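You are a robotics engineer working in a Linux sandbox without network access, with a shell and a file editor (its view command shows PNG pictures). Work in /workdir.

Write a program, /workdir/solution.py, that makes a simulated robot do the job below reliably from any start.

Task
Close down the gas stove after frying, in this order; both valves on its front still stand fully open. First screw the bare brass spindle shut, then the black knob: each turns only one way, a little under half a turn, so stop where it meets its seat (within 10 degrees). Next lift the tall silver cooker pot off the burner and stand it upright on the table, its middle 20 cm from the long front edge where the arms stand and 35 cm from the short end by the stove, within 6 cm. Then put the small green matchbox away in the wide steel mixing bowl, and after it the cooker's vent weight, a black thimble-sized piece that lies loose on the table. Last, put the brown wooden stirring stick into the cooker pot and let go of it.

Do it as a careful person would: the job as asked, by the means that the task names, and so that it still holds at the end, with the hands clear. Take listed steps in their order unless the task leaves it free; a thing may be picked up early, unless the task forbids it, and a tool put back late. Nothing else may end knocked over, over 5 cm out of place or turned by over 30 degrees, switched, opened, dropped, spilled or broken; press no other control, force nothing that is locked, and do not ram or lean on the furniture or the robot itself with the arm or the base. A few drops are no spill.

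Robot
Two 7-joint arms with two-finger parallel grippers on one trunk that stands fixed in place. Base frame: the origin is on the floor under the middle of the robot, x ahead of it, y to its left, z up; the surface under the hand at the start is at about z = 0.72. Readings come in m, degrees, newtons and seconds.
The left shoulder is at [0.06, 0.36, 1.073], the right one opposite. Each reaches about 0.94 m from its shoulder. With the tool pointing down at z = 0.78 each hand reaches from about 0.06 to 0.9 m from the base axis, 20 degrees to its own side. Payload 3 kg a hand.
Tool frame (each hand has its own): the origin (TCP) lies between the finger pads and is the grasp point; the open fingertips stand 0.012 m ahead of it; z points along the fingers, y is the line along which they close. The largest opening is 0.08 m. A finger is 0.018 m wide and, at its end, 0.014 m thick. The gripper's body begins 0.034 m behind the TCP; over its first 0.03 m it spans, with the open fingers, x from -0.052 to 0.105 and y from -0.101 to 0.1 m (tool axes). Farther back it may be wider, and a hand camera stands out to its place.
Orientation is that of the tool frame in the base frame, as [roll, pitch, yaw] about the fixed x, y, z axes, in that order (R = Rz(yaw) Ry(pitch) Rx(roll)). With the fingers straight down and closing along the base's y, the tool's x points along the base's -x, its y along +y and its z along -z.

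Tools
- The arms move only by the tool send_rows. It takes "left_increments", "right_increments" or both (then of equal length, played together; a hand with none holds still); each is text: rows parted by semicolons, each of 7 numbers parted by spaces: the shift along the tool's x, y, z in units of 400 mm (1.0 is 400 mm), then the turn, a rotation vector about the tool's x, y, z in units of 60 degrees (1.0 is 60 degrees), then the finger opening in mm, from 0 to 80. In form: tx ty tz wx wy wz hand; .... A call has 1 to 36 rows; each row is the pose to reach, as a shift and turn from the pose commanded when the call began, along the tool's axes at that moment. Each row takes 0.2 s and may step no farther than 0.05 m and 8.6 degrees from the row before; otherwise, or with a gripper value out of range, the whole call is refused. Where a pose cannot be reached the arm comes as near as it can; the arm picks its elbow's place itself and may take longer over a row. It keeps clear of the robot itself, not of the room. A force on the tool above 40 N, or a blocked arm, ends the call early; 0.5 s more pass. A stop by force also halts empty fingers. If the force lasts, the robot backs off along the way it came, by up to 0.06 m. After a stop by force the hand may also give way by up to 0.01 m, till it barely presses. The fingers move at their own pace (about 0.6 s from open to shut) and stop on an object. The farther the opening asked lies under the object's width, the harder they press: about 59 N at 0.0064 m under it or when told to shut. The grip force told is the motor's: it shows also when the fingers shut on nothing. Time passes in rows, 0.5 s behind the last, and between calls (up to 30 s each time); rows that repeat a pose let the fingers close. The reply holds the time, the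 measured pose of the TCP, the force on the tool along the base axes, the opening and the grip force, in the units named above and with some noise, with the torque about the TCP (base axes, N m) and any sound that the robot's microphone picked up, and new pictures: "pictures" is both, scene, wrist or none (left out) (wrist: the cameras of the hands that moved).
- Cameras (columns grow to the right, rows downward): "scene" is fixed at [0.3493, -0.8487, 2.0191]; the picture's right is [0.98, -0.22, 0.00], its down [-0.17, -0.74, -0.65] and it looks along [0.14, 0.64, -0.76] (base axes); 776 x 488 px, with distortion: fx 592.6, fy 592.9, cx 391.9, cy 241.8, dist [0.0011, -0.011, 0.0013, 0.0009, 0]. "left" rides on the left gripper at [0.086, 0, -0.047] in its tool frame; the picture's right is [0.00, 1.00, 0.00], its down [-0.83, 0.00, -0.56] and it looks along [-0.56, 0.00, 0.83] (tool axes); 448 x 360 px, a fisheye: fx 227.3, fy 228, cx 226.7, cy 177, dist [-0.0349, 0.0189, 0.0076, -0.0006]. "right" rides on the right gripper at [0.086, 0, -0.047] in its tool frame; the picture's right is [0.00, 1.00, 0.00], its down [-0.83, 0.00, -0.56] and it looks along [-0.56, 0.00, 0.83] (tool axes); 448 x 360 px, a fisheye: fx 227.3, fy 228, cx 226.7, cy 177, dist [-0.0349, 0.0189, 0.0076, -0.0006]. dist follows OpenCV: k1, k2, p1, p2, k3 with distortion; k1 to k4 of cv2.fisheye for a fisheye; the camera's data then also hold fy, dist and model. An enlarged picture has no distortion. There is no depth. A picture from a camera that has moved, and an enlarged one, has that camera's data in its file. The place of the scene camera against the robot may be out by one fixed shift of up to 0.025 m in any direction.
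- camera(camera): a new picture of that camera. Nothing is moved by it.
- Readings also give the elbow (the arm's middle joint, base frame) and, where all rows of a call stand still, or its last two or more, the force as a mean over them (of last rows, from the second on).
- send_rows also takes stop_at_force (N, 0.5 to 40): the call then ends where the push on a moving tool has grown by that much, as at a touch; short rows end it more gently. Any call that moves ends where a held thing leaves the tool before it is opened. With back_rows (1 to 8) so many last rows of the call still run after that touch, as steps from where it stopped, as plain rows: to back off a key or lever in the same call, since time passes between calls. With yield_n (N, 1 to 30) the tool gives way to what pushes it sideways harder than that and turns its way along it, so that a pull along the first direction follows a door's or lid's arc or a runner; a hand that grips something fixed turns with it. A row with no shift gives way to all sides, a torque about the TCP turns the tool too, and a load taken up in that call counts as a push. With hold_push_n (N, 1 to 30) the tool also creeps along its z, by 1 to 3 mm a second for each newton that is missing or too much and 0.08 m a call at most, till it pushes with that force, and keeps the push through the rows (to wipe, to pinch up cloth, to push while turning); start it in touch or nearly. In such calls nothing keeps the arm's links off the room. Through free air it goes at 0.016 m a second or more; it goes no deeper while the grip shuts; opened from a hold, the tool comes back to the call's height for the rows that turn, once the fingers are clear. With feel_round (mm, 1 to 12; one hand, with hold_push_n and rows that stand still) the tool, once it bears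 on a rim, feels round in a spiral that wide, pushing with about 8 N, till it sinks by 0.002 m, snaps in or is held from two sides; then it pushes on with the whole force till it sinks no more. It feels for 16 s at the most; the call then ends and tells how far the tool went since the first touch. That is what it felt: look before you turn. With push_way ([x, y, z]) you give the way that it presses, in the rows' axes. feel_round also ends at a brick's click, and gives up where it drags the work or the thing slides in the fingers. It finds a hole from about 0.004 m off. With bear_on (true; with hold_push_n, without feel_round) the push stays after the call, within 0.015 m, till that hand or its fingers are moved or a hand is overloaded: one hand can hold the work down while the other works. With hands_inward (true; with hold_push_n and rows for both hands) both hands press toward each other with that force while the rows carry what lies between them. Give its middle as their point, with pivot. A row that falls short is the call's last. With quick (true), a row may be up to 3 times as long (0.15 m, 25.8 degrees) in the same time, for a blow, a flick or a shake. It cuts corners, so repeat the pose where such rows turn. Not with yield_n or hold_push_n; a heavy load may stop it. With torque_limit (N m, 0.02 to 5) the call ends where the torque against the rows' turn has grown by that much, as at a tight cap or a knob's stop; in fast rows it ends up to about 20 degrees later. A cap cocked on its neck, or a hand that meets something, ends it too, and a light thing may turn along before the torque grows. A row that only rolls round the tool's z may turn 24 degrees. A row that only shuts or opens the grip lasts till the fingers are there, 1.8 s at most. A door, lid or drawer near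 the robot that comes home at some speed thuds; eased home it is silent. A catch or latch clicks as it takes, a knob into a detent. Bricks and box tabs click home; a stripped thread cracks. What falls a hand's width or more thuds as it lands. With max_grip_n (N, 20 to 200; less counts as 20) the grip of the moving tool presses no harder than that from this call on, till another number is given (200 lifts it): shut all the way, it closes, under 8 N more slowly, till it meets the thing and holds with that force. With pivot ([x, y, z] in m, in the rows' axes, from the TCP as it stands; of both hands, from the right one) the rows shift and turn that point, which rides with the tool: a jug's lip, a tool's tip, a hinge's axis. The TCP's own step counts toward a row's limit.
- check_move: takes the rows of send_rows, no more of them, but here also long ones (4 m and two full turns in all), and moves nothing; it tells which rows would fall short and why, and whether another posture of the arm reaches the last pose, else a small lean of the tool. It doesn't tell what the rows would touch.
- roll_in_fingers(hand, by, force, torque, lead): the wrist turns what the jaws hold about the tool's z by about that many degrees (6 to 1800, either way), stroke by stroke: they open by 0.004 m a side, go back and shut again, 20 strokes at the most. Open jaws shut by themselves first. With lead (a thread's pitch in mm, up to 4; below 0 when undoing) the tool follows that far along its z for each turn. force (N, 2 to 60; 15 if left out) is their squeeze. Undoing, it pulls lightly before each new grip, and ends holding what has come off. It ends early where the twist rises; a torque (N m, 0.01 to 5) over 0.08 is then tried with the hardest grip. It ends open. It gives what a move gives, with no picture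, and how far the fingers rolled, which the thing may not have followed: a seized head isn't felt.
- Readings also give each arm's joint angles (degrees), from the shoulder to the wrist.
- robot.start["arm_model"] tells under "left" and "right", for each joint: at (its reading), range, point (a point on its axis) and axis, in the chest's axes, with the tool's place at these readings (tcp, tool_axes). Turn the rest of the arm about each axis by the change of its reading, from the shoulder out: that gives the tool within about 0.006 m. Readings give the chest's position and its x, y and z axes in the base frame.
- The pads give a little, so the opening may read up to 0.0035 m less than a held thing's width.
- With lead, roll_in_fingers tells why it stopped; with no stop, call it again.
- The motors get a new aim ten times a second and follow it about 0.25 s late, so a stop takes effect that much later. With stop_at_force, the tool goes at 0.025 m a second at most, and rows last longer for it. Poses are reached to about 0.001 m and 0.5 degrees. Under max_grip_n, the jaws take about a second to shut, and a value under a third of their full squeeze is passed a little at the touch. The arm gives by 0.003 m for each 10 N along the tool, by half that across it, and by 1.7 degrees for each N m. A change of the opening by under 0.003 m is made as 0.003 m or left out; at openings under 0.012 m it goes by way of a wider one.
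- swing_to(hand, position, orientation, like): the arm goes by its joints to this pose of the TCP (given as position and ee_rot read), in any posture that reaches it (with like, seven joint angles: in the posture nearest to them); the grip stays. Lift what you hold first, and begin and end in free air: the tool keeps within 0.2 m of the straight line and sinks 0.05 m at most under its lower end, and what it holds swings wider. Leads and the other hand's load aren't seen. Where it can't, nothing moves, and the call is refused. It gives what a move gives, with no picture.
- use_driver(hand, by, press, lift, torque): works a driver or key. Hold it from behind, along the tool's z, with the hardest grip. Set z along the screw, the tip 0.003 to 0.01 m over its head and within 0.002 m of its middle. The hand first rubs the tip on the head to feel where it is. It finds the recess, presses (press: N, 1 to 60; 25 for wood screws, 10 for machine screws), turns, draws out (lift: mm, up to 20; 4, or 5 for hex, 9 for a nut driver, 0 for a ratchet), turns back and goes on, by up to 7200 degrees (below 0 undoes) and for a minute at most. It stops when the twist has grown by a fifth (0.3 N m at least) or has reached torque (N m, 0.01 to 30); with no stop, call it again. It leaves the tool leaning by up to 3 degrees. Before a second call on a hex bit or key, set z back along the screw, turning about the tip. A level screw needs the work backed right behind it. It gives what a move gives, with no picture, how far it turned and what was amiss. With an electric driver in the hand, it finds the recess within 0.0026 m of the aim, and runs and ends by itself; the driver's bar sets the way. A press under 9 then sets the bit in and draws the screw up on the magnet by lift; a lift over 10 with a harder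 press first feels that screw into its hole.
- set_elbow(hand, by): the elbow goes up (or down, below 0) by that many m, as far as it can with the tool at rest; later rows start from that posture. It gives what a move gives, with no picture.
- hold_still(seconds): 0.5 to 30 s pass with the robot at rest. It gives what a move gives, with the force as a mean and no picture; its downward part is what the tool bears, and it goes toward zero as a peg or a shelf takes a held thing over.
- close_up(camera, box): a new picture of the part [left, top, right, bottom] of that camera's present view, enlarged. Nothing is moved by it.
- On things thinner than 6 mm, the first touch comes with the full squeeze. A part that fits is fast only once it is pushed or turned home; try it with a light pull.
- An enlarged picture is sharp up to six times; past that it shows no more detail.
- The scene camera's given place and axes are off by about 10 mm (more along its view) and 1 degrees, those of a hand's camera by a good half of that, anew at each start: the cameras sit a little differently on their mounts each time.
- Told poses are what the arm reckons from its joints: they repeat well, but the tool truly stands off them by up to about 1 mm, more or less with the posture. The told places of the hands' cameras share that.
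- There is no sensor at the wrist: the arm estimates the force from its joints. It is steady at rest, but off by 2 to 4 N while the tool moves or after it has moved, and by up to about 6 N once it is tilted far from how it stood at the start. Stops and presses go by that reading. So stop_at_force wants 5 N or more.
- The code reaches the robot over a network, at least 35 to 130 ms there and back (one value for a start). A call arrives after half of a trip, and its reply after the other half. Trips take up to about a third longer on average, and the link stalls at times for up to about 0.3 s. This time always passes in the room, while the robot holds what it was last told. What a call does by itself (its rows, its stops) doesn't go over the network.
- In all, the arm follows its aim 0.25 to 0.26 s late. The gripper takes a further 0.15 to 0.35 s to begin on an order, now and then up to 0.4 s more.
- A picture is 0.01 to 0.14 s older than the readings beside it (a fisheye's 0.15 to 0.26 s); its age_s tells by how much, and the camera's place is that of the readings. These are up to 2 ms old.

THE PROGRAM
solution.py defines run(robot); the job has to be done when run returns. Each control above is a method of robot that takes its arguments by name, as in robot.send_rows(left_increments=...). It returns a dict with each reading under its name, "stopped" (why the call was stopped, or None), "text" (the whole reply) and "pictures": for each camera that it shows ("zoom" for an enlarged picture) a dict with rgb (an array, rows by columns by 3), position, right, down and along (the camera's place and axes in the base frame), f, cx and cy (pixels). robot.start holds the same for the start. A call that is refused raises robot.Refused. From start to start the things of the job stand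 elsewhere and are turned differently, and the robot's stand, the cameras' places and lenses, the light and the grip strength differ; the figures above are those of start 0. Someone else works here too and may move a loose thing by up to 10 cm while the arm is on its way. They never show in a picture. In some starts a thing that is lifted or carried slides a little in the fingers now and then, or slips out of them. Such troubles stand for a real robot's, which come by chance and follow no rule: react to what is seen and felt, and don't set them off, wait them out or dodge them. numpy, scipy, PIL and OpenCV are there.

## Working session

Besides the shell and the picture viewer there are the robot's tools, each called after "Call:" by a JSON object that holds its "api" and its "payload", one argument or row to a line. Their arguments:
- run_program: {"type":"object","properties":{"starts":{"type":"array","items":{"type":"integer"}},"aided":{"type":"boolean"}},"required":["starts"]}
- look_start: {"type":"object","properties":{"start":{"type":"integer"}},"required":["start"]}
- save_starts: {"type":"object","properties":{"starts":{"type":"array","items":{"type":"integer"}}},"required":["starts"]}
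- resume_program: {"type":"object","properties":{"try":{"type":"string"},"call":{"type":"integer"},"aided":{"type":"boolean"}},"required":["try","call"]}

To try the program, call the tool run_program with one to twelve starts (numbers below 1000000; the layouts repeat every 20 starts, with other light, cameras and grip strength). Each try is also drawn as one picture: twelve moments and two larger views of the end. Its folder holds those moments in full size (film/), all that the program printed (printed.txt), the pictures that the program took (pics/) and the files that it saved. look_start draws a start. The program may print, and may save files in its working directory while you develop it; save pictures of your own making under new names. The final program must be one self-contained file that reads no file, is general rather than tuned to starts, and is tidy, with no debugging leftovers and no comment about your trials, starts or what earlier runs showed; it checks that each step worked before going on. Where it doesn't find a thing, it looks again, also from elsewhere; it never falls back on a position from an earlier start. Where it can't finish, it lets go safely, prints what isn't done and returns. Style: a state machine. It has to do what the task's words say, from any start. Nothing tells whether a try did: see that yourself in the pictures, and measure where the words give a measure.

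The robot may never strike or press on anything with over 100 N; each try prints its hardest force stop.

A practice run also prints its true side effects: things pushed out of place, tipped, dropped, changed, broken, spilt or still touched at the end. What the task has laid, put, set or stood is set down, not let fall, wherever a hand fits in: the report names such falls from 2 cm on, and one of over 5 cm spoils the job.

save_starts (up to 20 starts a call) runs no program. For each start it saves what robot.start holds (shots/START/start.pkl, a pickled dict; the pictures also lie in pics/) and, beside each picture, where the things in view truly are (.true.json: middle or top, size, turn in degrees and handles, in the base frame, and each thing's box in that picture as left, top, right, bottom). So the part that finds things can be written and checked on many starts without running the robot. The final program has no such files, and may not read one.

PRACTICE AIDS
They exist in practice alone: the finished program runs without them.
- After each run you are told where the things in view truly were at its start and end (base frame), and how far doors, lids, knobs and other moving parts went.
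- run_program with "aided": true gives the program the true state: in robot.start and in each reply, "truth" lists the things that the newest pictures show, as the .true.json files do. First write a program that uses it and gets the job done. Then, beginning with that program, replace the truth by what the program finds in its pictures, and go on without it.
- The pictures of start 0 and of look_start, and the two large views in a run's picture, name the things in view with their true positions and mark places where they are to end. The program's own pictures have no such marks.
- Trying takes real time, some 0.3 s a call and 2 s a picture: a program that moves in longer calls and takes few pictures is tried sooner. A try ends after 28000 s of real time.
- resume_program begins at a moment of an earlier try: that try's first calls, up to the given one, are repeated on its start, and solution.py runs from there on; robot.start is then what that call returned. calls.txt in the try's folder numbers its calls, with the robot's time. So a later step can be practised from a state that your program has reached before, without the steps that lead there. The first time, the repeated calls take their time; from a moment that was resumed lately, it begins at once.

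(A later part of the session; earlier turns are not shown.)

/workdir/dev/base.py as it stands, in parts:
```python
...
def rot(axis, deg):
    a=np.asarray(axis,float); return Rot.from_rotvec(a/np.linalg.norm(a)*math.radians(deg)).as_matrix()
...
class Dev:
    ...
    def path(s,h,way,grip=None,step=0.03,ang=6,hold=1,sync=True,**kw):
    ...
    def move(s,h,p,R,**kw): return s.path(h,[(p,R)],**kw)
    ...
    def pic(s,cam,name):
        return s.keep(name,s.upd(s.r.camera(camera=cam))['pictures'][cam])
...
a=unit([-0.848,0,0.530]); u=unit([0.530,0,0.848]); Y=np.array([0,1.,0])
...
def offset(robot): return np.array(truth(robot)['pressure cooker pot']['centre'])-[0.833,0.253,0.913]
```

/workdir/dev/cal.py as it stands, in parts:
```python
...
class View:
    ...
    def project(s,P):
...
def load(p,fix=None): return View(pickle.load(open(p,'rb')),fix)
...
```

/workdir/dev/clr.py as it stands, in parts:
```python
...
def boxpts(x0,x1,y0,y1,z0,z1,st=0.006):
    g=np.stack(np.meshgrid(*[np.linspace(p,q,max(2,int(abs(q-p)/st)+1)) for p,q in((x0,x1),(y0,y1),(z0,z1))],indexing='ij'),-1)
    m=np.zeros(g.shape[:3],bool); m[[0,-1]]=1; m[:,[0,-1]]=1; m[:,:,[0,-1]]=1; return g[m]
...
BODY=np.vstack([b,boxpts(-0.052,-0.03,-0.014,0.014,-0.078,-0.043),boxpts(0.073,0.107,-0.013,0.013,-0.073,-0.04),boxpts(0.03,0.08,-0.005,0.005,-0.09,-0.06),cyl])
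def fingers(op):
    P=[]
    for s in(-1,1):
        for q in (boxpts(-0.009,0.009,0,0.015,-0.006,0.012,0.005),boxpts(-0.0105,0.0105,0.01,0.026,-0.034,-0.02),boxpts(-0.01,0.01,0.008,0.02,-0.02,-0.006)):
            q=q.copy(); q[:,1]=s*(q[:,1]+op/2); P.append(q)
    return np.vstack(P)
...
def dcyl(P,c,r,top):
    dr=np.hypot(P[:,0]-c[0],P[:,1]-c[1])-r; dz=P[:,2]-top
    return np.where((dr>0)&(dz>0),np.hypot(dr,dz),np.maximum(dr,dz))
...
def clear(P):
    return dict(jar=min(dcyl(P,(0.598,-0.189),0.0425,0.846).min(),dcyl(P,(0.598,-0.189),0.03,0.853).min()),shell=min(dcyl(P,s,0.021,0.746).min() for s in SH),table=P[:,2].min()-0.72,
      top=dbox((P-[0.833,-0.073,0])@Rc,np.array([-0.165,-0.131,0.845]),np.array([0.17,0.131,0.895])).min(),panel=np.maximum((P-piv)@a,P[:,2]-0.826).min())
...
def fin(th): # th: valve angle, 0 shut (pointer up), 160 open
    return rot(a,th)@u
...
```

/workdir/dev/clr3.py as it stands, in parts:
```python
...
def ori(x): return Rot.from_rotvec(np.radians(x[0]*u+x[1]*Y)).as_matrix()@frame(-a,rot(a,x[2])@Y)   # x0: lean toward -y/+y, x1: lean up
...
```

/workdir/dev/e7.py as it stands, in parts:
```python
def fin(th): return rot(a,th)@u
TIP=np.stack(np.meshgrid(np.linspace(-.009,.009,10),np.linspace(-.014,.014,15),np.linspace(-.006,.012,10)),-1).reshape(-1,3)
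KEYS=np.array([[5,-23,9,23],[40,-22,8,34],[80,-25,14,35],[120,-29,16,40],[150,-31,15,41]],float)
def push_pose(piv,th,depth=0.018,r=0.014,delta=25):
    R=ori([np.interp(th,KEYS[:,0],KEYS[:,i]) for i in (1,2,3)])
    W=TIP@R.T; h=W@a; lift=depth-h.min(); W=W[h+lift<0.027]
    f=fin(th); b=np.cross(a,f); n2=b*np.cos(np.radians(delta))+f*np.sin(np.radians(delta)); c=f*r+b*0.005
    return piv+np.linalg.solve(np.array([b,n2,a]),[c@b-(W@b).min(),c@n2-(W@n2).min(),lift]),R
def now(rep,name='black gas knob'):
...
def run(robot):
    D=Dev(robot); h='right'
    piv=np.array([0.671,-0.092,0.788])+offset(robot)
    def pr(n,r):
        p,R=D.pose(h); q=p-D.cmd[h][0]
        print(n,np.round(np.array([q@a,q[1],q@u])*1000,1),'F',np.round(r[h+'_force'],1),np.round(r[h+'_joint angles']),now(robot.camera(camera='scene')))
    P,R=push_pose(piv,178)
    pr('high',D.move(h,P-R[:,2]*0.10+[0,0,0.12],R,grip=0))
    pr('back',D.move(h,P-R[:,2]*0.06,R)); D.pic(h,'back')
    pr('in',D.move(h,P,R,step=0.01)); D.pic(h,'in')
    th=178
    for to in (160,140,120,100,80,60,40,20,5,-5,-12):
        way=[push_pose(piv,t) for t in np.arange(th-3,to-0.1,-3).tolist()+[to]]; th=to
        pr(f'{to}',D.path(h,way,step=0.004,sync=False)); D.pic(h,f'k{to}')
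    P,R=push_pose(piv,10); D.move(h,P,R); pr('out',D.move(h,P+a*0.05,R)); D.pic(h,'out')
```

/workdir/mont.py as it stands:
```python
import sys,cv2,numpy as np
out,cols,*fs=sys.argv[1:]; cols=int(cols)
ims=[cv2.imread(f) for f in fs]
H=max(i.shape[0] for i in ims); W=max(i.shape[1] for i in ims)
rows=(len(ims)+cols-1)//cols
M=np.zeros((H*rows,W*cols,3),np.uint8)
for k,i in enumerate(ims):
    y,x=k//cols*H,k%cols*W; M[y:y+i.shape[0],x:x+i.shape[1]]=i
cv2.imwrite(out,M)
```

View /workdir/v/m.png

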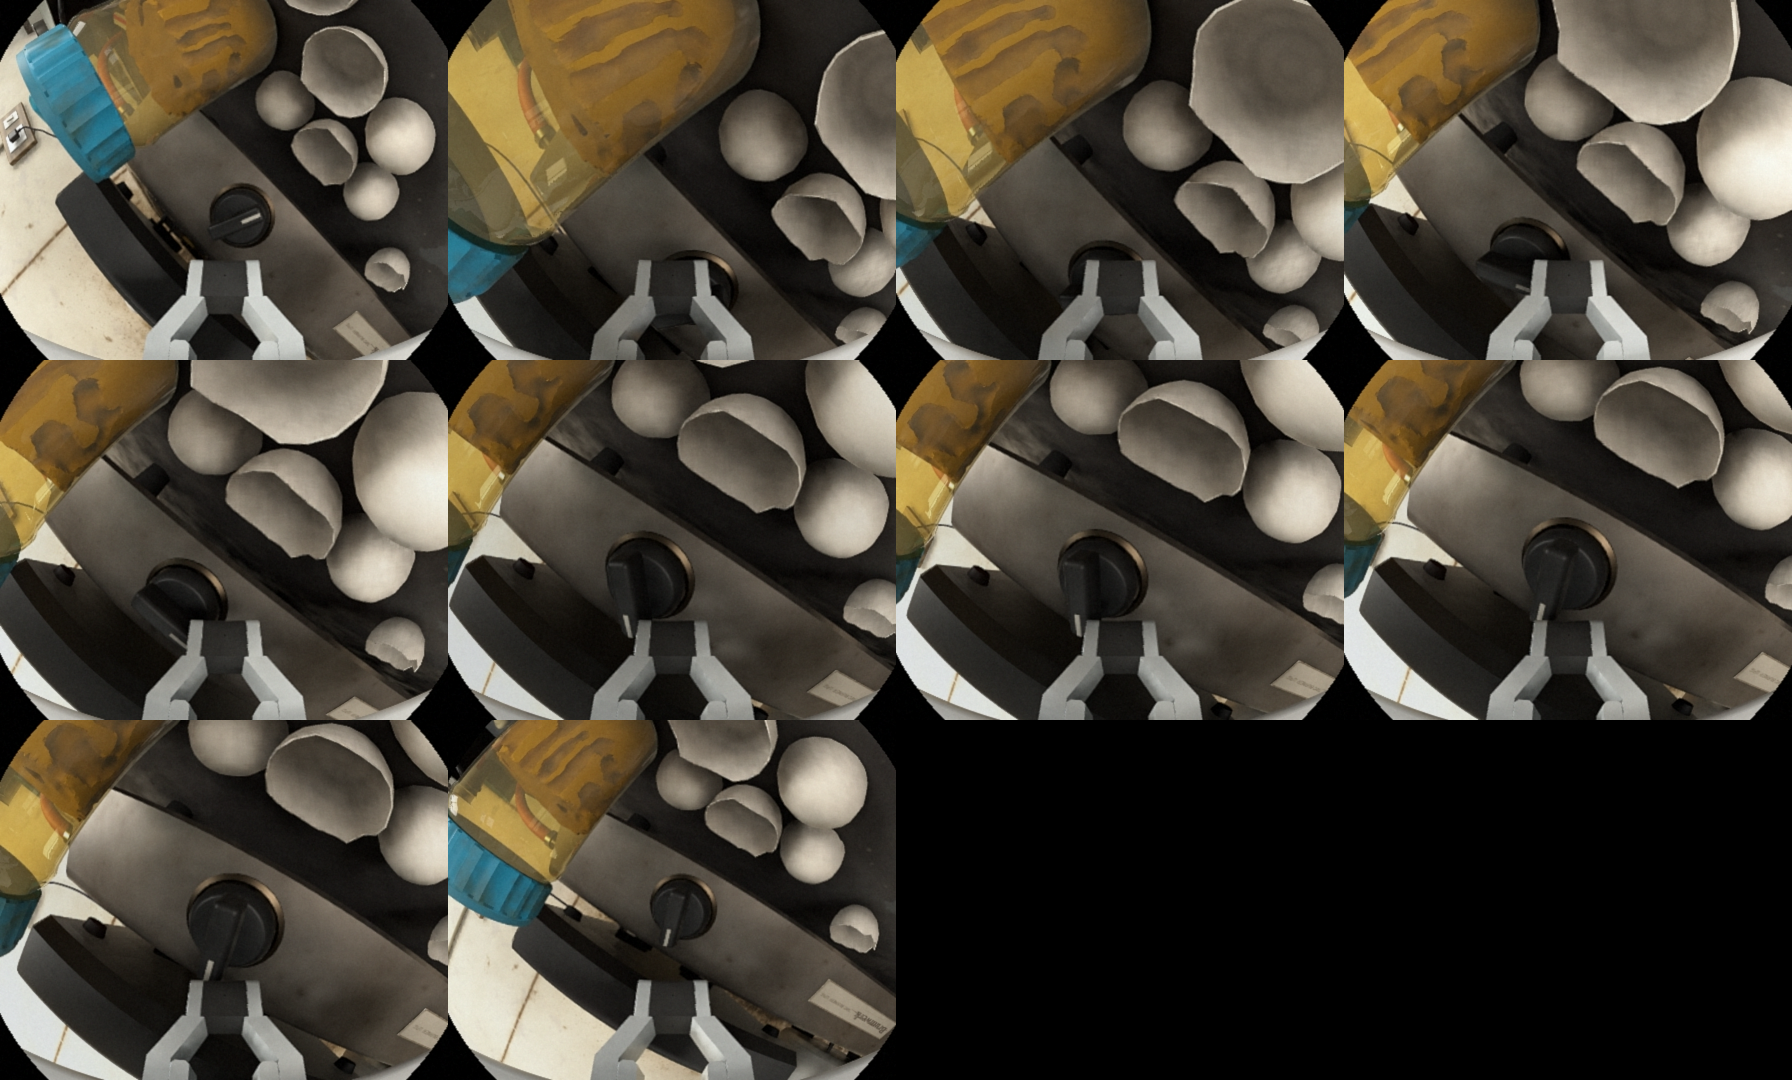

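```bash
cd /workdir; python - <<'EOF'
s=open('dev/e7.py').read()
s=s.replace("r=0.014,delta=25):","r=0.011,delta=25,lead=0.0):").replace("lift]),R","lift])-b*lead,R").replace("-.009,.009,10","-.008,.008,10")
s=s[:s.index("    P,R=push_pose(piv,178)")]+'''    P,R=push_pose(piv,160,lead=-0.004)
    pr('high',D.move(h,P-R[:,2]*0.10+[0,0,0.12],R,grip=0))
    pr('back',D.move(h,P-R[:,2]*0.06,R)); D.pic(h,'back')
    pr('in',D.move(h,P,R,step=0.01)); D.pic(h,'in')
    th=163
    for to in (160,140,120,100,80,60,40,20,10,0):
        way=[push_pose(piv,t,lead=0.004) for t in np.arange(th-3,to-0.1,-3).tolist()+[to]]; th=to
        pr(f'{to}',D.path(h,way,step=0.004,sync=False)); D.pic(h,f'k{to}')
    for l in (0.007,0.010):
        pr(f'{l}',D.move(h,*push_pose(piv,0,lead=l),step=0.002,sync=False)); D.pic(h,f'l{l}')
    P,R=push_pose(piv,0,lead=-0.005); D.move(h,P,R); pr('out',D.move(h,P+a*0.05,R)); D.pic(h,'out')
'''
open('dev/e7.py','w').write(s)
EOF
cat dev/base.py dev/e7.py > solution.py
```

```text
(no output)
```

Call:
{"api": "run_program", "payload": {
  "starts": [16,8],
  "aided": true
}}

```text
start 16: the program ran to its end; ended at 37 s after 48 calls; force stops 0; side effects: none; picture: runs/009_start16/film.png
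truly, at the start (base frame, m): black gas knob middle [0.661, -0.142, 0.795], turned to 160.0 degrees (shut 0.0, open 160.0); pressure cooker pot middle [0.833, 0.203, 0.913], turned -90.0 degrees; cooking table top [0.535, -0.366, 0.72], turned -90.0 degrees; matchbox middle [0.572, 0.178, 0.727], turned -42.0 degrees; steel mixing bowl middle [0.361, -0.202, 0.751], turned -116.0 degrees; cooker vent weight middle [0.44, -0.511, 0.729], turned 106.0 degrees; wooden stirring stick middle [0.377, 0.125, 0.724], turned -111.0 degrees; power key middle [0.694, -0.197, 0.898], slid to -0.0 (shut 0.0, open 0.002); plus key middle [0.703, -0.157, 0.9], slid to -0.0 (shut 0.0, open 0.002); minus key middle [0.709, -0.067, 0.9], slid to -0.0 (shut 0.0, open 0.002); blue jar lid middle [0.598, -0.239, 0.838], turned -90.0 degrees
truly, at the end (base frame, m): black gas knob middle [0.661, -0.142, 0.795], turned to 18.8 degrees (shut 0.0, open 160.0); pressure cooker pot middle [0.833, 0.203, 0.913], turned -90.0 degrees; cooking table top [0.535, -0.366, 0.72], turned -90.0 degrees; matchbox middle [0.572, 0.178, 0.727], turned -42.0 degrees; steel mixing bowl middle [0.361, -0.202, 0.751], turned -116.0 degrees; cooker vent weight middle [0.44, -0.511, 0.729], turned 106.0 degrees; wooden stirring stick middle [0.377, 0.125, 0.724], turned -111.0 degrees; eggshell half middle [0.616, -0.134, 0.732], turned 10.0 degrees; eggshell half middle [0.576, -0.111, 0.732], turned 110.0 degrees; eggshell half middle [0.623, -0.091, 0.732], turned -40.0 degrees; eggshell half middle [0.563, -0.157, 0.732], turned 160.0 degrees; blue jar lid middle [0.598, -0.239, 0.838], turned -90.0 degrees; eggshell half middle [0.622, -0.176, 0.732], turned 60.0 degrees; plus key middle [0.703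, -0.157, 0.9], slid to -0.0 (shut 0.0, open 0.002); minus key middle [0.709, -0.067, 0.9], slid to -0.0 (shut 0.0, open 0.002); power key middle [0.694, -0.197, 0.898], slid to -0.0 (shut 0.0, open 0.002)
truly, parts that move: black gas knob turns from 0 (shut) to 160 (open) degrees: 160 at the start, 18.8 to 160 on the way, 18.8 at the end; power key slides from 0 (shut) to 2 (open) mm: -0 at the start, -0 to -0 on the way, -0 at the end; plus key slides from 0 (shut) to 2 (open) mm: -0 at the start, -0 to -0 on the way, -0 at the end; minus key slides from 0 (shut) to 2 (open) mm: -0 at the start, -0 to -0 on the way, -0 at the end
high [ 0.   0.3 -0. ] F [-0.5  0.5  0.4] [ 22.  11.  16. 124. -67.  58.  58.] [160.0]
back [ 0.  -0.1  0.1] F [-0.1 -1.7 -1. ] [ 22.  30.  11. 120. -82.  53.  73.] [160.0]
in [-0.3 -0.2 -0.3] F [-1.4  0.4 -1. ] [ 20.  36.   8. 115. -87.  49.  74.] [160.0]
160 [-0.8 -3.5 -1. ] F [-2.2 -7.6 -1.8] [ 20.  37.   8. 114. -86.  50.  74.] [160.0]
140 [-0.1 -2.5  0.1] F [-3.9 -5.4  2.7] [ 21.  38.   8. 113. -86.  50.  75.] [135.6]
120 [-0.2 -4.3 -1.3] F [-5.5 -9.1  0.4] [ 22.  39.   9. 112. -85.  50.  75.] [124.4]
100 [-0.7 -5.6 -4.6] F [ -8.6 -10.2  -3.9] [ 22.  38.   9. 113. -87.  48.  79.] [123.3]
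80 [-0.9 -4.7 -7.4] F [-11.4  -9.  -11.6] [ 21.  38.   9. 114. -90.  46.  83.] [117.3]
60 [-0.8 -1.2 -7.3] F [ -7.6  -2.  -13.8] [ 22.  37.   8. 114. -95.  46.  88.] [89.3]
40 [-0.8  0.1 -6.2] F [ -4.5  -0.5 -10.9] [ 23.  37.   7. 115. -99.  46.  92.] [47.3]
20 [-1.2  3.3 -4.3] F [ -0.8   7.4 -11.9] [ 22.  36.   7. 115. -99.  45.  97.] [34.0]
10 [-1.7  5.3 -3.2] F [ 3.8 10.2 -9.1] [ 22.  36.   7. 115. -98.  45. 100.] [30.2]
0 [-1.8  6.5 -5. ] F [  3.2  13.  -12.9] [ 22.  36.   8. 114. -98.  45. 100.] [23.9]
0.007 [-1.5  8.9 -4.5] F [  4.9  16.5 -14.5] [ 22.  36.   8. 115. -98.  45. 100.] [20.2]
0.01 [-1.7 10.4 -3.9] F [  5.6  18.9 -13.9] [ 22.  36.   7. 115. -98.  45. 101.] [19.0]
out [-0.2  0.4 -0.2] F [-0.7  1.1 -0.5] [ 24.  28.   9. 123. -95.  48. 102.] [18.8]

start 8: the program ran to its end; ended at 34 s after 48 calls; force stops 0; side effects: none; picture: runs/009_start8/film.png
truly, at the start (base frame, m): brass gas spindle middle [0.761, 0.372, 0.795], turned to 160.0 degrees (shut 0.0, open 160.0); black gas knob middle [0.761, 0.008, 0.795], turned to 160.0 degrees (shut 0.0, open 160.0); pressure cooker pot middle [0.933, 0.353, 0.913], turned -90.0 degrees; cooking table top [0.635, -0.216, 0.72], turned -90.0 degrees; matchbox middle [0.672, 0.328, 0.727], turned -42.0 degrees; steel mixing bowl middle [0.349, -0.121, 0.751], turned -8.0 degrees; cooker vent weight middle [0.288, -0.287, 0.729], turned -108.0 degrees; wooden stirring stick middle [0.523, 0.441, 0.724], turned 19.0 degrees; blue jar lid middle [0.698, -0.089, 0.838], turned -90.0 degrees; power key middle [0.794, -0.047, 0.898], slid to -0.0 (shut 0.0, open 0.002); plus key middle [0.803, -0.007, 0.9], slid to -0.0 (shut 0.0, open 0.002)
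truly, at the end (base frame, m): brass gas spindle middle [0.761, 0.372, 0.795], turned to 160.0 degrees (shut 0.0, open 160.0); black gas knob middle [0.761, 0.008, 0.795], turned to 18.6 degrees (shut 0.0, open 160.0); pressure cooker pot middle [0.933, 0.353, 0.913], turned -90.0 degrees; cooking table top [0.635, -0.216, 0.72], turned -90.0 degrees; matchbox middle [0.672, 0.328, 0.727], turned -42.0 degrees; steel mixing bowl middle [0.349, -0.121, 0.751], turned -8.0 degrees; cooker vent weight middle [0.288, -0.287, 0.729], turned -108.0 degrees; wooden stirring stick middle [0.523, 0.441, 0.724], turned 19.0 degrees; eggshell half middle [0.716, 0.016, 0.732], turned 10.0 degrees; eggshell half middle [0.676, 0.039, 0.732], turned 110.0 degrees; eggshell half middle [0.723, 0.059, 0.732], turned -40.0 degrees; eggshell half middle [0.663, -0.007, 0.732], turned 160.0 degrees; blue jar lid middle [0.698, -0.089, 0.838], turned -90.0 degrees; eggshell half middle [0.723, -0.026, 0.732], turned 60.0 degrees; plus key middle [0.803, -0.007, 0.9], slid to -0.0 (shut 0.0, open 0.002); minus key middle [0.809, 0.083, 0.9], slid to -0.0 (shut 0.0, open 0.002)
truly, parts that move: brass gas spindle turns from 0 (shut) to 160 (open) degrees: 160 at the start, 160 to 160 on the way, 160 at the end; black gas knob turns from 0 (shut) to 160 (open) degrees: 160 at the start, 18.6 to 160 on the way, 18.6 at the end; power key slides from 0 (shut) to 2 (open) mm: -0 at the start, -0 to -0 on the way, -0 at the end; plus key slides from 0 (shut) to 2 (open) mm: -0 at the start, -0 to -0 on the way, -0 at the end; minus key slides from 0 (shut) to 2 (open) mm: -0 at the start, -0 to -0 on the way, -0 at the end
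high [-0.1  0.2  0.2] F [-1.7 -0.8  0.3] [ 44.  38.  -1.  82. -55.  67.  45.] [160.0]
back [-0.7 -0.2  0.1] F [-0.2 -1.2  1.9] [ 42.  53.  -4.  79. -58.  57.  53.] [160.0]
in [-0.2 -0.2  0.2] F [-2.3 -0.8  3.5] [ 39.  59.  -5.  74. -59.  54.  52.] [160.0]
160 [-0.7 -3.9 -1.1] F [-2.8 -7.5  0.9] [ 39.  60.  -5.  73. -59.  55.  51.] [160.0]
140 [-0.4 -2.4 -0. ] F [-2.6 -4.5  2.4] [ 40.  61.  -5.  71. -58.  55.  52.] [133.7]
120 [-1.  -4.9 -1.4] F [ -4.7 -11.    1.8] [ 40.  62.  -4.  69. -57.  55.  52.] [124.1]
100 [-1.8 -6.1 -4.6] F [ -8.6 -11.5  -3.7] [ 40.  62.  -5.  70. -58.  52.  55.] [122.0]
80 [-2.  -5.5 -7.3] F [-10.2 -11.   -7.2] [ 40.  61.  -5.  72. -60.  49.  58.] [115.5]
60 [-1.8 -2.3 -7.4] F [ -6.5  -5.4 -11.1] [ 42.  60.  -7.  74. -63.  46.  63.] [88.9]
40 [-2.3 -1.2 -8.4] F [ -5.5  -3.1 -10.3] [ 43.  60.  -9.  75. -66.  44.  67.] [54.4]
20 [-1.5  3.2 -4. ] F [  0.8   4.8 -10.9] [ 43.  59. -10.  75. -65.  44.  72.] [32.3]
10 [-1.8  5.2 -2.6] F [ 3.6  9.1 -8.7] [ 43.  59. -10.  75. -64.  44.  74.] [29.2]
0 [-2.   6.2 -4.6] F [  3.9  11.7 -13.7] [ 43.  59. -10.  75. -64.  44.  76.] [21.9]
0.007 [-1.4  7.8 -3.7] F [  5.2  14.5 -13.4] [ 43.  59. -10.  75. -64.  44.  76.] [19.1]
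0.01 [-1.5  9.4 -3.4] F [  8.7  17.5 -14.3] [ 43.  58. -10.  76. -65.  43.  76.] [18.8]
out [0.1 0.1 0.5] F [ 0.2 -1.1  1.8] [ 47.  50. -10.  86. -65.  46.  80.] [18.6]
```

```bash
cd /workdir; cat > dev/push3.py <<'EOF'
import sys; sys.path.insert(0,'dev')
from clr import *
from clr3 import ori
from scipy.optimize import minimize
TIP=boxpts(-0.008,0.008,-0.014,0.014,-0.006,0.012,0.002)
def pose(x,V,th,r=0.0115,depth=0.021):
    R=ori(x); f=fin(th); b=np.cross(a,f); W=(TIP-V)@R.T
    m=(W@a+depth<0.027)&(W@f+r<0.017)
    back=0.005-(W[m]@b).min()
    return piv+a*depth+f*r+b*back-R@V,R,back
Fg=fingers(0)
def ev(x,V,th):
    T,R,back=pose(x,V,th); c=clear(BODY[::2]@R.T+T); cf=clear(Fg[::2]@R.T+T); cf['panel']+=0.010
    Q=TIP@R.T+T-piv; c['base']=dcyl(np.c_[Q@u,Q@Y,Q@a],(0,0),0.0185,0.011).min()+0.012
    return {k:min(c[k],cf.get(k,1)) for k in c}
def cost(x,V,ths): return -min(min(ev(x,V,t).values()) for t in ths)+0.0005*max(0,np.hypot(x[0],x[1])-34)
V2=np.array([-.008,-.014,.012]); V3=np.array([.008,-.014,.012])
if __name__=='__main__':
  for V,ths in ((V2,(175,160,140)),(V2,(140,120,100)),(V2,(100,80,60,40)),(V2,(175,150,120,90,60,40)),(V3,(65,45,20,0)),(V3,(40,20,0))):
    best=[]
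    for x0 in ([-27,12,41],[-18,4,37],[-30,10,60],[-25,0,20],[-15,0,10]):
        o=minimize(cost,x0,args=(V,ths),method='Nelder-Mead',options=dict(initial_simplex=np.vstack([x0,x0+np.eye(3)*6]),maxfev=120)); best.append((float(round(-o.fun*1000,1)),o.x.round(0).tolist()))
    best.sort(reverse=True); print(V,ths,best)
    for t in ths: print('    ',t,round(pose(best[0][1],V,t)[2]*1000,1),{k:round(v*1000) for k,v in ev(best[0][1],V,t).items()})
EOF
time python dev/push3.py
```

```text
[-0.008 -0.014  0.012] (175, 160, 140) [(15.6, [-29.0, 17.0, 42.0]), (15.6, [-29.0, 17.0, 42.0]), (15.6, [-29.0, 17.0, 42.0]), (15.5, [-29.0, 17.0, 43.0]), (-3.0, [-33.0, 8.0, 16.0])]
     175 14.1 {'jar': 15, 'shell': 17, 'table': 18, 'top': 16, 'panel': 31, 'base': 21}
     160 11.9 {'jar': 18, 'shell': 20, 'table': 16, 'top': 18, 'panel': 31, 'base': 21}
     140 9.7 {'jar': 23, 'shell': 20, 'table': 16, 'top': 18, 'panel': 31, 'base': 21}
[-0.008 -0.014  0.012] (140, 120, 100) [(18.9, [-27.0, 17.0, 39.0]), (18.9, [-27.0, 17.0, 39.0]), (18.9, [-27.0, 17.0, 39.0]), (18.9, [-27.0, 17.0, 38.0]), (6.7, [-31.0, 15.0, 7.0])]
     140 8.7 {'jar': 19, 'shell': 20, 'table': 19, 'top': 20, 'panel': 31, 'base': 21}
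     120 7.8 {'jar': 24, 'shell': 20, 'table': 21, 'top': 20, 'panel': 31, 'base': 21}
     100 7.1 {'jar': 29, 'shell': 21, 'table': 24, 'top': 18, 'panel': 31, 'base': 21}
[-0.008 -0.014  0.012] (100, 80, 60, 40) [(19.9, [-23.0, 11.0, 37.0]), (19.9, [-23.0, 11.0, 37.0]), (19.9, [-23.0, 11.0, 37.0]), (19.9, [-23.0, 11.0, 37.0]), (13.8, [-28.0, 12.0, 9.0])]
     100 6.5 {'jar': 20, 'shell': 22, 'table': 20, 'top': 27, 'panel': 30, 'base': 21}
     80 5.7 {'jar': 24, 'shell': 23, 'table': 24, 'top': 25, 'panel': 30, 'base': 21}
     60 5.0 {'jar': 28, 'shell': 25, 'table': 28, 'top': 22, 'panel': 30, 'base': 20}
     40 5.0 {'jar': 30, 'shell': 26, 'table': 32, 'top': 20, 'panel': 30, 'base': 20}
[-0.008 -0.014  0.012] (175, 150, 120, 90, 60, 40) [(14.0, [-30.0, 16.0, 40.0]), (14.0, [-30.0, 16.0, 40.0]), (14.0, [-30.0, 16.0, 40.0]), (13.9, [-30.0, 16.0, 40.0]), (-3.2, [-33.0, 8.0, 15.0])]
     175 14.3 {'jar': 14, 'shell': 18, 'table': 16, 'top': 20, 'panel': 29, 'base': 20}
     150 10.6 {'jar': 20, 'shell': 16, 'table': 13, 'top': 22, 'panel': 29, 'base': 21}
     120 7.8 {'jar': 28, 'shell': 15, 'table': 16, 'top': 22, 'panel': 29, 'base': 21}
     90 6.6 {'jar': 36, 'shell': 15, 'table': 21, 'top': 19, 'panel': 29, 'base': 21}
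     60 5.0 {'jar': 42, 'shell': 17, 'table': 28, 'top': 15, 'panel': 29, 'base': 20}
     40 5.0 {'jar': 43, 'shell': 19, 'table': 31, 'top': 14, 'panel': 29, 'base': 20}
[ 0.008 -0.014  0.012] (65, 45, 20, 0) [(17.8, [-16.0, 1.0, 46.0]), (17.8, [-17.0, 2.0, 46.0]), (17.8, [-17.0, 2.0, 46.0]), (17.7, [-17.0, 2.0, 45.0]), (17.7, [-18.0, 2.0, 45.0])]
     65 6.3 {'jar': 32, 'shell': 17, 'table': 18, 'top': 21, 'panel': 28, 'base': 20}
     45 5.0 {'jar': 30, 'shell': 22, 'table': 23, 'top': 20, 'panel': 28, 'base': 20}
     20 5.0 {'jar': 26, 'shell': 25, 'table': 27, 'top': 19, 'panel': 28, 'base': 19}
     0 5.0 {'jar': 22, 'shell': 27, 'table': 29, 'top': 18, 'panel': 28, 'base': 18}
[ 0.008 -0.014  0.012] (40, 20, 0) [(18.5, [-14.0, -0.0, 45.0]), (18.5, [-14.0, -0.0, 45.0]), (18.5, [-14.0, -0.0, 45.0]), (18.4, [-14.0, 0.0, 46.0]), (15.2, [-10.0, 4.0, 30.0])]
     40 5.0 {'jar': 27, 'shell': 19, 'table': 24, 'top': 21, 'panel': 29, 'base': 20}
     20 5.0 {'jar': 23, 'shell': 22, 'table': 27, 'top': 20, 'panel': 29, 'base': 19}
     0 5.0 {'jar': 20, 'shell': 24, 'table': 29, 'top': 18, 'panel': 29, 'base': 18}
real	0m10.660s
user	0m9.521s
sys	0m0.140s
```

```bash
cd /workdir; cat > dev/e7.py <<'EOF'
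def fin(th): return rot(a,th)@u
TIP=np.stack(np.meshgrid(np.linspace(-.008,.008,17),np.linspace(-.014,.014,29),np.linspace(-.006,.012,10)),-1).reshape(-1,3)
KEYS=np.array([[80,-23,11,38],[120,-27,17,39],[150,-29,17,41]],float)
V2=np.array([-.008,-.014,.012]); V3=np.array([.008,-.014,.012])
def push_pose(piv,k,th,lead=0.0,r=0.0115,depth=0.021):
    R=ori([np.interp(th,KEYS[:,0],KEYS[:,i]) for i in (1,2,3)] if k==0 else [-16,1,44]); V=(V2,V3)[k]
    f=fin(th); b=np.cross(a,f); W=(TIP-V)@R.T
    m=(W@a+depth<0.027)&(W@f+r<0.017)
    return piv+a*depth+f*r+b*(0.005-(W[m]@b).min()-lead)-R@V,R
def now(rep,name='black gas knob'):
    T=rep['truth']; T=T['things'] if isinstance(T,dict) and 'things' in T else T
    return [t['now'] for t in T if t['name']==name]
def run(robot):
    D=Dev(robot); h='right'
    piv=np.array([0.671,-0.092,0.788])+offset(robot)
    def pr(n,r):
        p,R=D.pose(h); q=p-D.cmd[h][0]; F=np.array(r[h+'_force'])
        print(n,np.round(np.array([q@a,q[1],q@u])*1000,1),'F',np.round([F@a,F[1],F@u],1),now(robot.camera(camera='scene')))
    P,R=push_pose(piv,0,160,lead=-0.005)
    D.move(h,P-R[:,2]*0.10+[0,0,0.12],R,grip=0)
    D.move(h,P-R[:,2]*0.06,R)
    for k,tos in ((0,(160,140,120,100,80,55)),(1,(55,40,20,0))):
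        P,R=push_pose(piv,k,tos[0],lead=-0.005)
        D.move(h,P-R[:,2]*0.025,R)
        pr('in',D.move(h,P,R,step=0.01))
        th=tos[0]+3
        for to in tos:
            way=[push_pose(piv,k,t,lead=0.005) for t in np.arange(th-3,to-0.1,-3).tolist()+[to]]; th=to
            pr(f'{to}',D.path(h,way,step=0.004,sync=False)); D.pic(h,f'k{k}_{to}')
        for l in (0.008,0.011)*k:
            pr(f'{l}',D.move(h,*push_pose(piv,k,0,lead=l),step=0.002,sync=False)); D.pic(h,f'l{l}')
        P,R=push_pose(piv,k,th,lead=-0.005); D.move(h,P,R); pr('out',D.move(h,P-R[:,2]*0.03,R)); D.pic(h,f'out{k}')
EOF
cat dev/base.py dev/e7.py > solution.py
```

```text
(no output)
```

Call:
{"api": "run_program", "payload": {
  "starts": [16],
  "aided": true
}}

```text
start 16: the program ran to its end; ended at 44 s after 52 calls; force stops 1, the hardest at 40 N; side effects: none; picture: runs/010_start16/film.png
truly, at the start (base frame, m): black gas knob middle [0.661, -0.142, 0.795], turned to 160.0 degrees (shut 0.0, open 160.0); pressure cooker pot middle [0.833, 0.203, 0.913], turned -90.0 degrees; cooking table top [0.535, -0.366, 0.72], turned -90.0 degrees; matchbox middle [0.572, 0.178, 0.727], turned -42.0 degrees; steel mixing bowl middle [0.361, -0.202, 0.751], turned -116.0 degrees; cooker vent weight middle [0.44, -0.511, 0.729], turned 106.0 degrees; wooden stirring stick middle [0.377, 0.125, 0.724], turned -111.0 degrees; power key middle [0.694, -0.197, 0.898], slid to -0.0 (shut 0.0, open 0.002); plus key middle [0.703, -0.157, 0.9], slid to -0.0 (shut 0.0, open 0.002); minus key middle [0.709, -0.067, 0.9], slid to -0.0 (shut 0.0, open 0.002); blue jar lid middle [0.598, -0.239, 0.838], turned -90.0 degrees
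truly, at the end (base frame, m): black gas knob middle [0.661, -0.142, 0.795], turned to 63.7 degrees (shut 0.0, open 160.0); pressure cooker pot middle [0.833, 0.203, 0.913], turned -90.0 degrees; cooking table top [0.535, -0.366, 0.72], turned -90.0 degrees; matchbox middle [0.572, 0.178, 0.727], turned -42.0 degrees; steel mixing bowl middle [0.361, -0.202, 0.751], turned -116.0 degrees; cooker vent weight middle [0.44, -0.511, 0.729], turned 106.0 degrees; wooden stirring stick middle [0.377, 0.125, 0.724], turned -111.0 degrees; eggshell half middle [0.623, -0.091, 0.732], turned -40.0 degrees; eggshell half middle [0.616, -0.134, 0.732], turned 10.0 degrees; eggshell half middle [0.576, -0.111, 0.732], turned 110.0 degrees; plus key middle [0.703, -0.157, 0.9], slid to -0.0 (shut 0.0, open 0.002); eggshell half middle [0.622, -0.176, 0.732], turned 60.0 degrees; minus key middle [0.709, -0.067, 0.9], slid to -0.0 (shut 0.0, open 0.002); eggshell half middle [0.563, -0.157, 0.732], turned 160.0 degrees; power key middle [0.694, -0.197, 0.898], slid to -0.0 (shut 0.0, open 0.002); eggshell half middle [0.648, -0.019, 0.732], turned -90.0 degrees
truly, parts that move: black gas knob turns from 0 (shut) to 160 (open) degrees: 160 at the start, 62.3 to 160 on the way, 63.7 at the end; power key slides from 0 (shut) to 2 (open) mm: -0 at the start, -0 to -0 on the way, -0 at the end; plus key slides from 0 (shut) to 2 (open) mm: -0 at the start, -0 to -0 on the way, -0 at the end; minus key slides from 0 (shut) to 2 (open) mm: -0 at the start, -0 to -0 on the way, -0 at the end
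in [ 0.  -0.1  0.2] F [ 1.7 -0.9 -1.3] [160.0]
160 [-0.4 -4.1 -1.1] F [ 3.  -8.6 -2.6] [154.8]
140 [-0.3 -4.6 -1.6] F [ 3.7 -8.7 -4.2] [135.9]
120 [-0.8 -5.4 -2.6] F [  2.  -11.4  -6.6] [125.4]
100 [-1.2 -5.3 -4.9] F [  3.3  -9.9 -10.7] [116.1]
80 [-0.7 -2.2 -5.3] F [  1.5  -5.  -10.7] [89.5]
55 [-1.  -0.2 -9. ] F [ -1.2  -1.1 -17. ] [89.1]
   resync 4.5 mm 0.4 deg None
   resync 5.0 mm 0.3 deg None
out [0. 0. 0.] F [-0.4  0.3 -1.2] [87.2]
   resync 6.0 mm 0.4 deg None
in [0. 0. 0.] F [19.2  1.   1.6] [87.2]
55 [ 5.5  6.7 -8. ] F [ 29.8   9.9 -10.7] [87.2]
40 [  5.5   9.4 -10.4] F [ 30.2  12.7 -15.5] [86.2]
20 [ 5.8 12.6 -9.6] F [ 25.7  18.5 -15. ] [79.5]
0 [ 5.8 16.1 -8.4] F [ 23.4  24.8 -12.2] [74.5]
0.008 [ 5.9 18.  -6.8] F [23.3 27.9 -8.3] [70.0]
   KEY stops so far 1, the hardest at 40 N
   resync 23.6 mm 2.2 deg stopped in row 3 (right hand): the force on the tool passed its limit at 40 N (the readings are from after the stop); the commanded pose is now the measured one
0.011 [0. 0. 0.] F [ 4.4  3.5 -2.2] [64.1]
   KEY stops so far 1, the hardest at 40 N
   resync 7.4 mm 0.4 deg None
   KEY stops so far 1, the hardest at 40 N
   resync 10.0 mm 0.4 deg None
out [0. 0. 0.] F [1.2 0.6 0.4] [63.7]
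```

```bash
cd /workdir; python - <<'EOF'
s=open('dev/e7.py').read()
s=s.replace("r=0.0115","r=0.013")
s=s[:s.index("    for k,tos in")]+'''    th=160
    for k,end in ((0,55),(1,-10)):
        P,R=push_pose(piv,k,th,lead=-0.005)
        D.move(h,P-R[:,2]*0.025,R)
        pr('in',D.move(h,P,R,step=0.01))
        give=0.005; est=th
        for i in range(14):
            to=max(est-15,end-2,0); 
            if k==1 and est<10: to=0; give=min(give+0.002,0.012)
            way=[push_pose(piv,k,t,lead=give) for t in np.linspace(min(est,th),to,4)[1:]]; th=to
            r=D.path(h,way,step=0.004,sync=False,hold=0); p,_=D.pose(h)
            ts=np.arange(to+45,to-20,-1.0); e=[(p-push_pose(piv,k,t)[0])@np.cross(a,fin(t)) for t in ts]
            est=ts[np.argmin(np.abs(e))]; b=np.cross(a,fin(est)); g=(p-D.cmd[h][0])@b
            pr(f'{to} lead {give*1000:.1f} est {est} rad {(p-push_pose(piv,k,est)[0])@fin(est)*1000:.1f}',r); D.pic(h,f'k{k}_{i}')
            if (k==0 and est<end+3) or (k==1 and g>0.0105): break
            give=float(np.clip(g,0.003,0.012))
        P,R=push_pose(piv,k,est,lead=-0.005); D.move(h,P,R); pr('out',D.move(h,P-R[:,2]*0.03,R)); D.pic(h,f'out{k}'); th=est+5
'''
open('dev/e7.py','w').write(s)
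EOF
cat dev/base.py dev/e7.py > solution.py
```

```text
(no output)
```

Call:
{"api": "run_program", "payload": {
  "starts": [16],
  "aided": true
}}

```text
start 16: the program ran to its end; ended at 50 s after 79 calls; force stops 0; side effects: none; picture: runs/011_start16/film.png
truly, at the start (base frame, m): black gas knob middle [0.661, -0.142, 0.795], turned to 160.0 degrees (shut 0.0, open 160.0); pressure cooker pot middle [0.833, 0.203, 0.913], turned -90.0 degrees; cooking table top [0.535, -0.366, 0.72], turned -90.0 degrees; matchbox middle [0.572, 0.178, 0.727], turned -42.0 degrees; steel mixing bowl middle [0.361, -0.202, 0.751], turned -116.0 degrees; cooker vent weight middle [0.44, -0.511, 0.729], turned 106.0 degrees; wooden stirring stick middle [0.377, 0.125, 0.724], turned -111.0 degrees; power key middle [0.694, -0.197, 0.898], slid to -0.0 (shut 0.0, open 0.002); plus key middle [0.703, -0.157, 0.9], slid to -0.0 (shut 0.0, open 0.002); minus key middle [0.709, -0.067, 0.9], slid to -0.0 (shut 0.0, open 0.002); blue jar lid middle [0.598, -0.239, 0.838], turned -90.0 degrees
truly, at the end (base frame, m): black gas knob middle [0.661, -0.142, 0.795], turned to 0.0 degrees (shut 0.0, open 160.0); pressure cooker pot middle [0.833, 0.203, 0.913], turned -90.0 degrees; cooking table top [0.535, -0.366, 0.72], turned -90.0 degrees; matchbox middle [0.572, 0.178, 0.727], turned -42.0 degrees; steel mixing bowl middle [0.361, -0.202, 0.751], turned -116.0 degrees; cooker vent weight middle [0.44, -0.511, 0.729], turned 106.0 degrees; wooden stirring stick middle [0.377, 0.125, 0.724], turned -111.0 degrees; eggshell half middle [0.623, -0.091, 0.732], turned -40.0 degrees; eggshell half middle [0.616, -0.134, 0.732], turned 10.0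 degrees; eggshell half middle [0.576, -0.111, 0.732], turned 110.0 degrees; plus key middle [0.703, -0.157, 0.9], slid to -0.0 (shut 0.0, open 0.002); minus key middle [0.709, -0.067, 0.9], slid to -0.0 (shut 0.0, open 0.002); eggshell half middle [0.622, -0.176, 0.732], turned 60.0 degrees; eggshell half middle [0.563, -0.157, 0.732], turned 160.0 degrees; power key middle [0.694, -0.197, 0.898], slid to -0.0 (shut 0.0, open 0.002); eggshell half middle [0.648, -0.019, 0.732], turned -90.0 degrees
truly, parts that move: black gas knob turns from 0 (shut) to 160 (open) degrees: 160 at the start, -0 to 160 on the way, 0 at the end; power key slides from 0 (shut) to 2 (open) mm: -0 at the start, -0 to -0 on the way, -0 at the end; plus key slides from 0 (shut) to 2 (open) mm: -0 at the start, -0 to -0 on the way, -0 at the end; minus key slides from 0 (shut) to 2 (open) mm: -0 at the start, -0 to -0 on the way, -0 at the end
in [-0.  -0.1  0.4] F [ 2.   0.7 -1.3] [160.0]
145 lead 5.0 est 144.0 rad -1.0 [-0.7 -4.3 -1.9] F [ 2.9 -7.6 -5.6] [138.7]
129.0 lead 4.6 est 132.0 rad -1.8 [-0.7 -5.  -2.7] F [ 3.7 -8.6 -5.7] [129.1]
117.0 lead 5.3 est 119.0 rad -2.9 [-1.4 -5.5 -3.7] F [  3.  -10.   -9.1] [124.1]
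104.0 lead 5.9 est 103.0 rad -3.3 [-1.3 -4.5 -4.8] F [  2.7 -10.1  -9.2] [110.8]
88.0 lead 5.7 est 83.0 rad -2.9 [-0.7 -2.4 -4.7] F [-0.1 -3.7 -9.7] [89.7]
68.0 lead 4.4 est 77.0 rad -3.1 [-1.  -1.5 -7.3] F [ -0.6  -2.7 -14.4] [89.2]
62.0 lead 6.8 est 55.0 rad -2.4 [-1.1  0.9 -5.8] F [ -0.9   2.1 -11.3] [66.2]
out [0.2 0.3 0.1] F [ 0.3  0.9 -1.6] [65.7]
in [ 0.  -0.1  0.4] F [ 2.5  0.6 -1.3] [65.7]
45.0 lead 5.0 est 43.0 rad 0.5 [ 0.1  3.7 -2.6] F [-1.5  6.9 -7.2] [50.2]
28.0 lead 4.5 est 34.0 rad 0.9 [ 0.1  5.3 -2.4] F [-1.5  9.5 -6.3] [39.8]
19.0 lead 5.7 est 24.0 rad 1.2 [ 0.1  6.7 -1.6] F [-3.8 12.5 -3.9] [31.7]
9.0 lead 6.8 est 13.0 rad 1.3 [ 0.2  7.8 -0.3] F [-4.7 15.  -2.7] [20.5]
0 lead 7.7 est -1.0 rad 1.7 [0.4 7.3 1.8] F [-2.2 13.1  2.5] [-0.0]
0 lead 9.4 est -6.0 rad 1.9 [0.5 7.7 2.3] F [-3.3 15.9  2.2] [-0.0]
0 lead 9.9 est -7.0 rad 1.8 [0.5 8.2 2.3] F [-2.  17.1  1.5] [-0.0]
0 lead 10.4 est -7.0 rad 1.8 [0.6 8.5 2.2] F [-3.7 18.4  2.1] [-0.0]
0 lead 10.7 est -7.0 rad 1.8 [0.6 8.7 2.2] F [-3.9 18.6  2. ] [-0.0]
0 lead 10.9 est -8.0 rad 1.7 [0.6 8.9 2.2] F [-4.  19.   2.1] [-0.0]
0 lead 11.1 est -8.0 rad 1.7 [0.6 9.1 2.2] F [-4.  19.1  2.1] [-0.0]
0 lead 11.3 est -8.0 rad 1.7 [0.6 9.3 2.2] F [-4.1 19.   2.2] [-0.0]
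0 lead 11.5 est -8.0 rad 1.6 [0.6 9.5 2.2] F [-2.3 19.4  1.3] [-0.0]
0 lead 11.7 est -8.0 rad 1.7 [0.6 9.5 2.2] F [-2.3 19.4  1.3] [-0.0]
out [-0.3 -0.3 -0. ] F [ 1.3 -1.2 -0.3] [0.0]
```

```bash
cd /workdir
python mont.py v/m.png 4 runs/003_start1/left{0,1,2,3,4,5,6,7}.png runs/002_start1/l{1,2,3,4}.png
```

```text
(no output)
```

View /workdir/v/m.png

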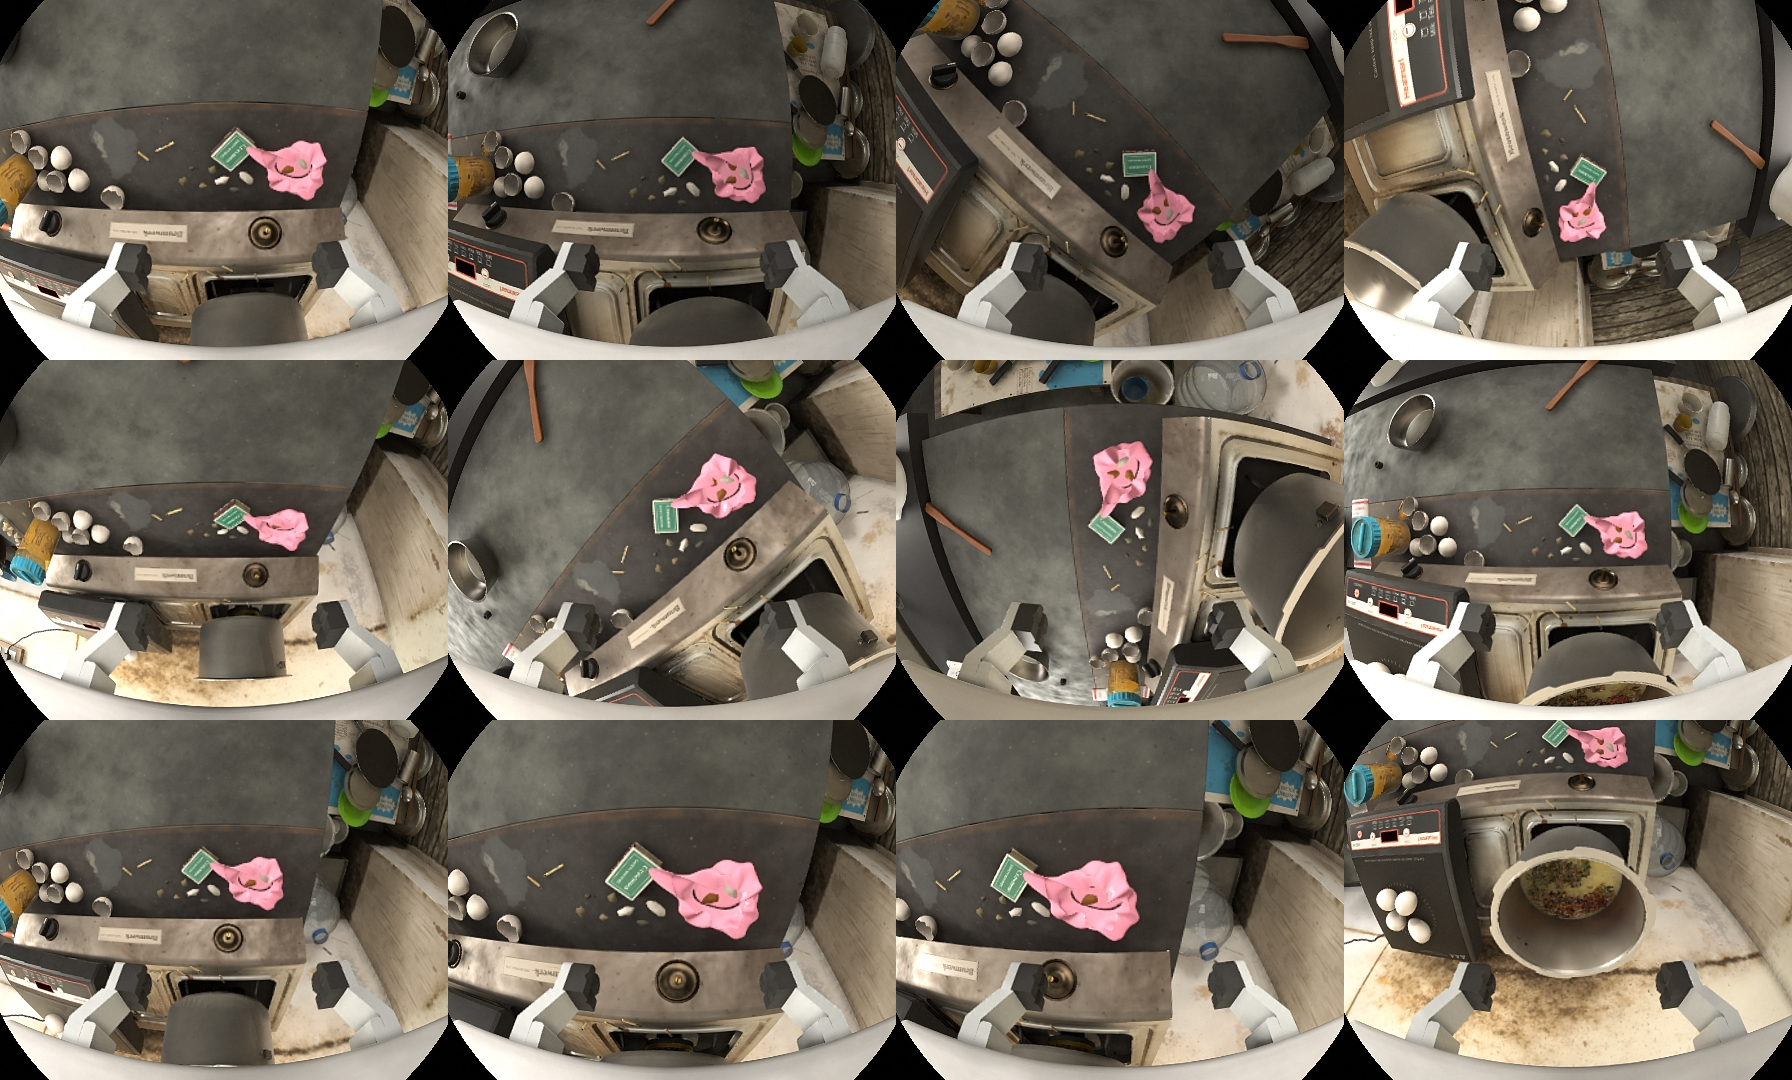

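```bash
cd /workdir; python - <<'EOF'
import sys; sys.path.insert(0,'dev')
from cal import *
v=load('runs/002_start1/l4z.pkl'); print(v.pos,v.R)
def ortho(v,c,z,half,res):
    g=np.arange(-half,half,res); X,Yy=np.meshgrid(c[0]-g,c[1]-g,indexing='ij')
    p=v.project(np.stack([X,Yy,np.full_like(X,z)],-1)).astype(np.float32)
    return cv2.remap(v.rgb,p[...,0],p[...,1],cv2.INTER_CUBIC)[:,:,::-1].copy()
v=load('runs/002_start1/l4.pkl')
im=ortho(v,(0.833,0.253),0.98,0.14,0.0004)
for r in (0.09,0.1,0.11): cv2.circle(im,(350,350),int(r/0.0004),(0,255,0),1)
cv2.imwrite('v/a.png',im)
EOF
python mont.py v/m.png 2 v/a.png runs/002_start1/l4z.png
```

```text
[0.6357 0.2538 1.1978] [[-0.0028  0.8291  0.5591]
 [ 1.      0.0024  0.0014]
 [-0.0002  0.5591 -0.8291]]
```

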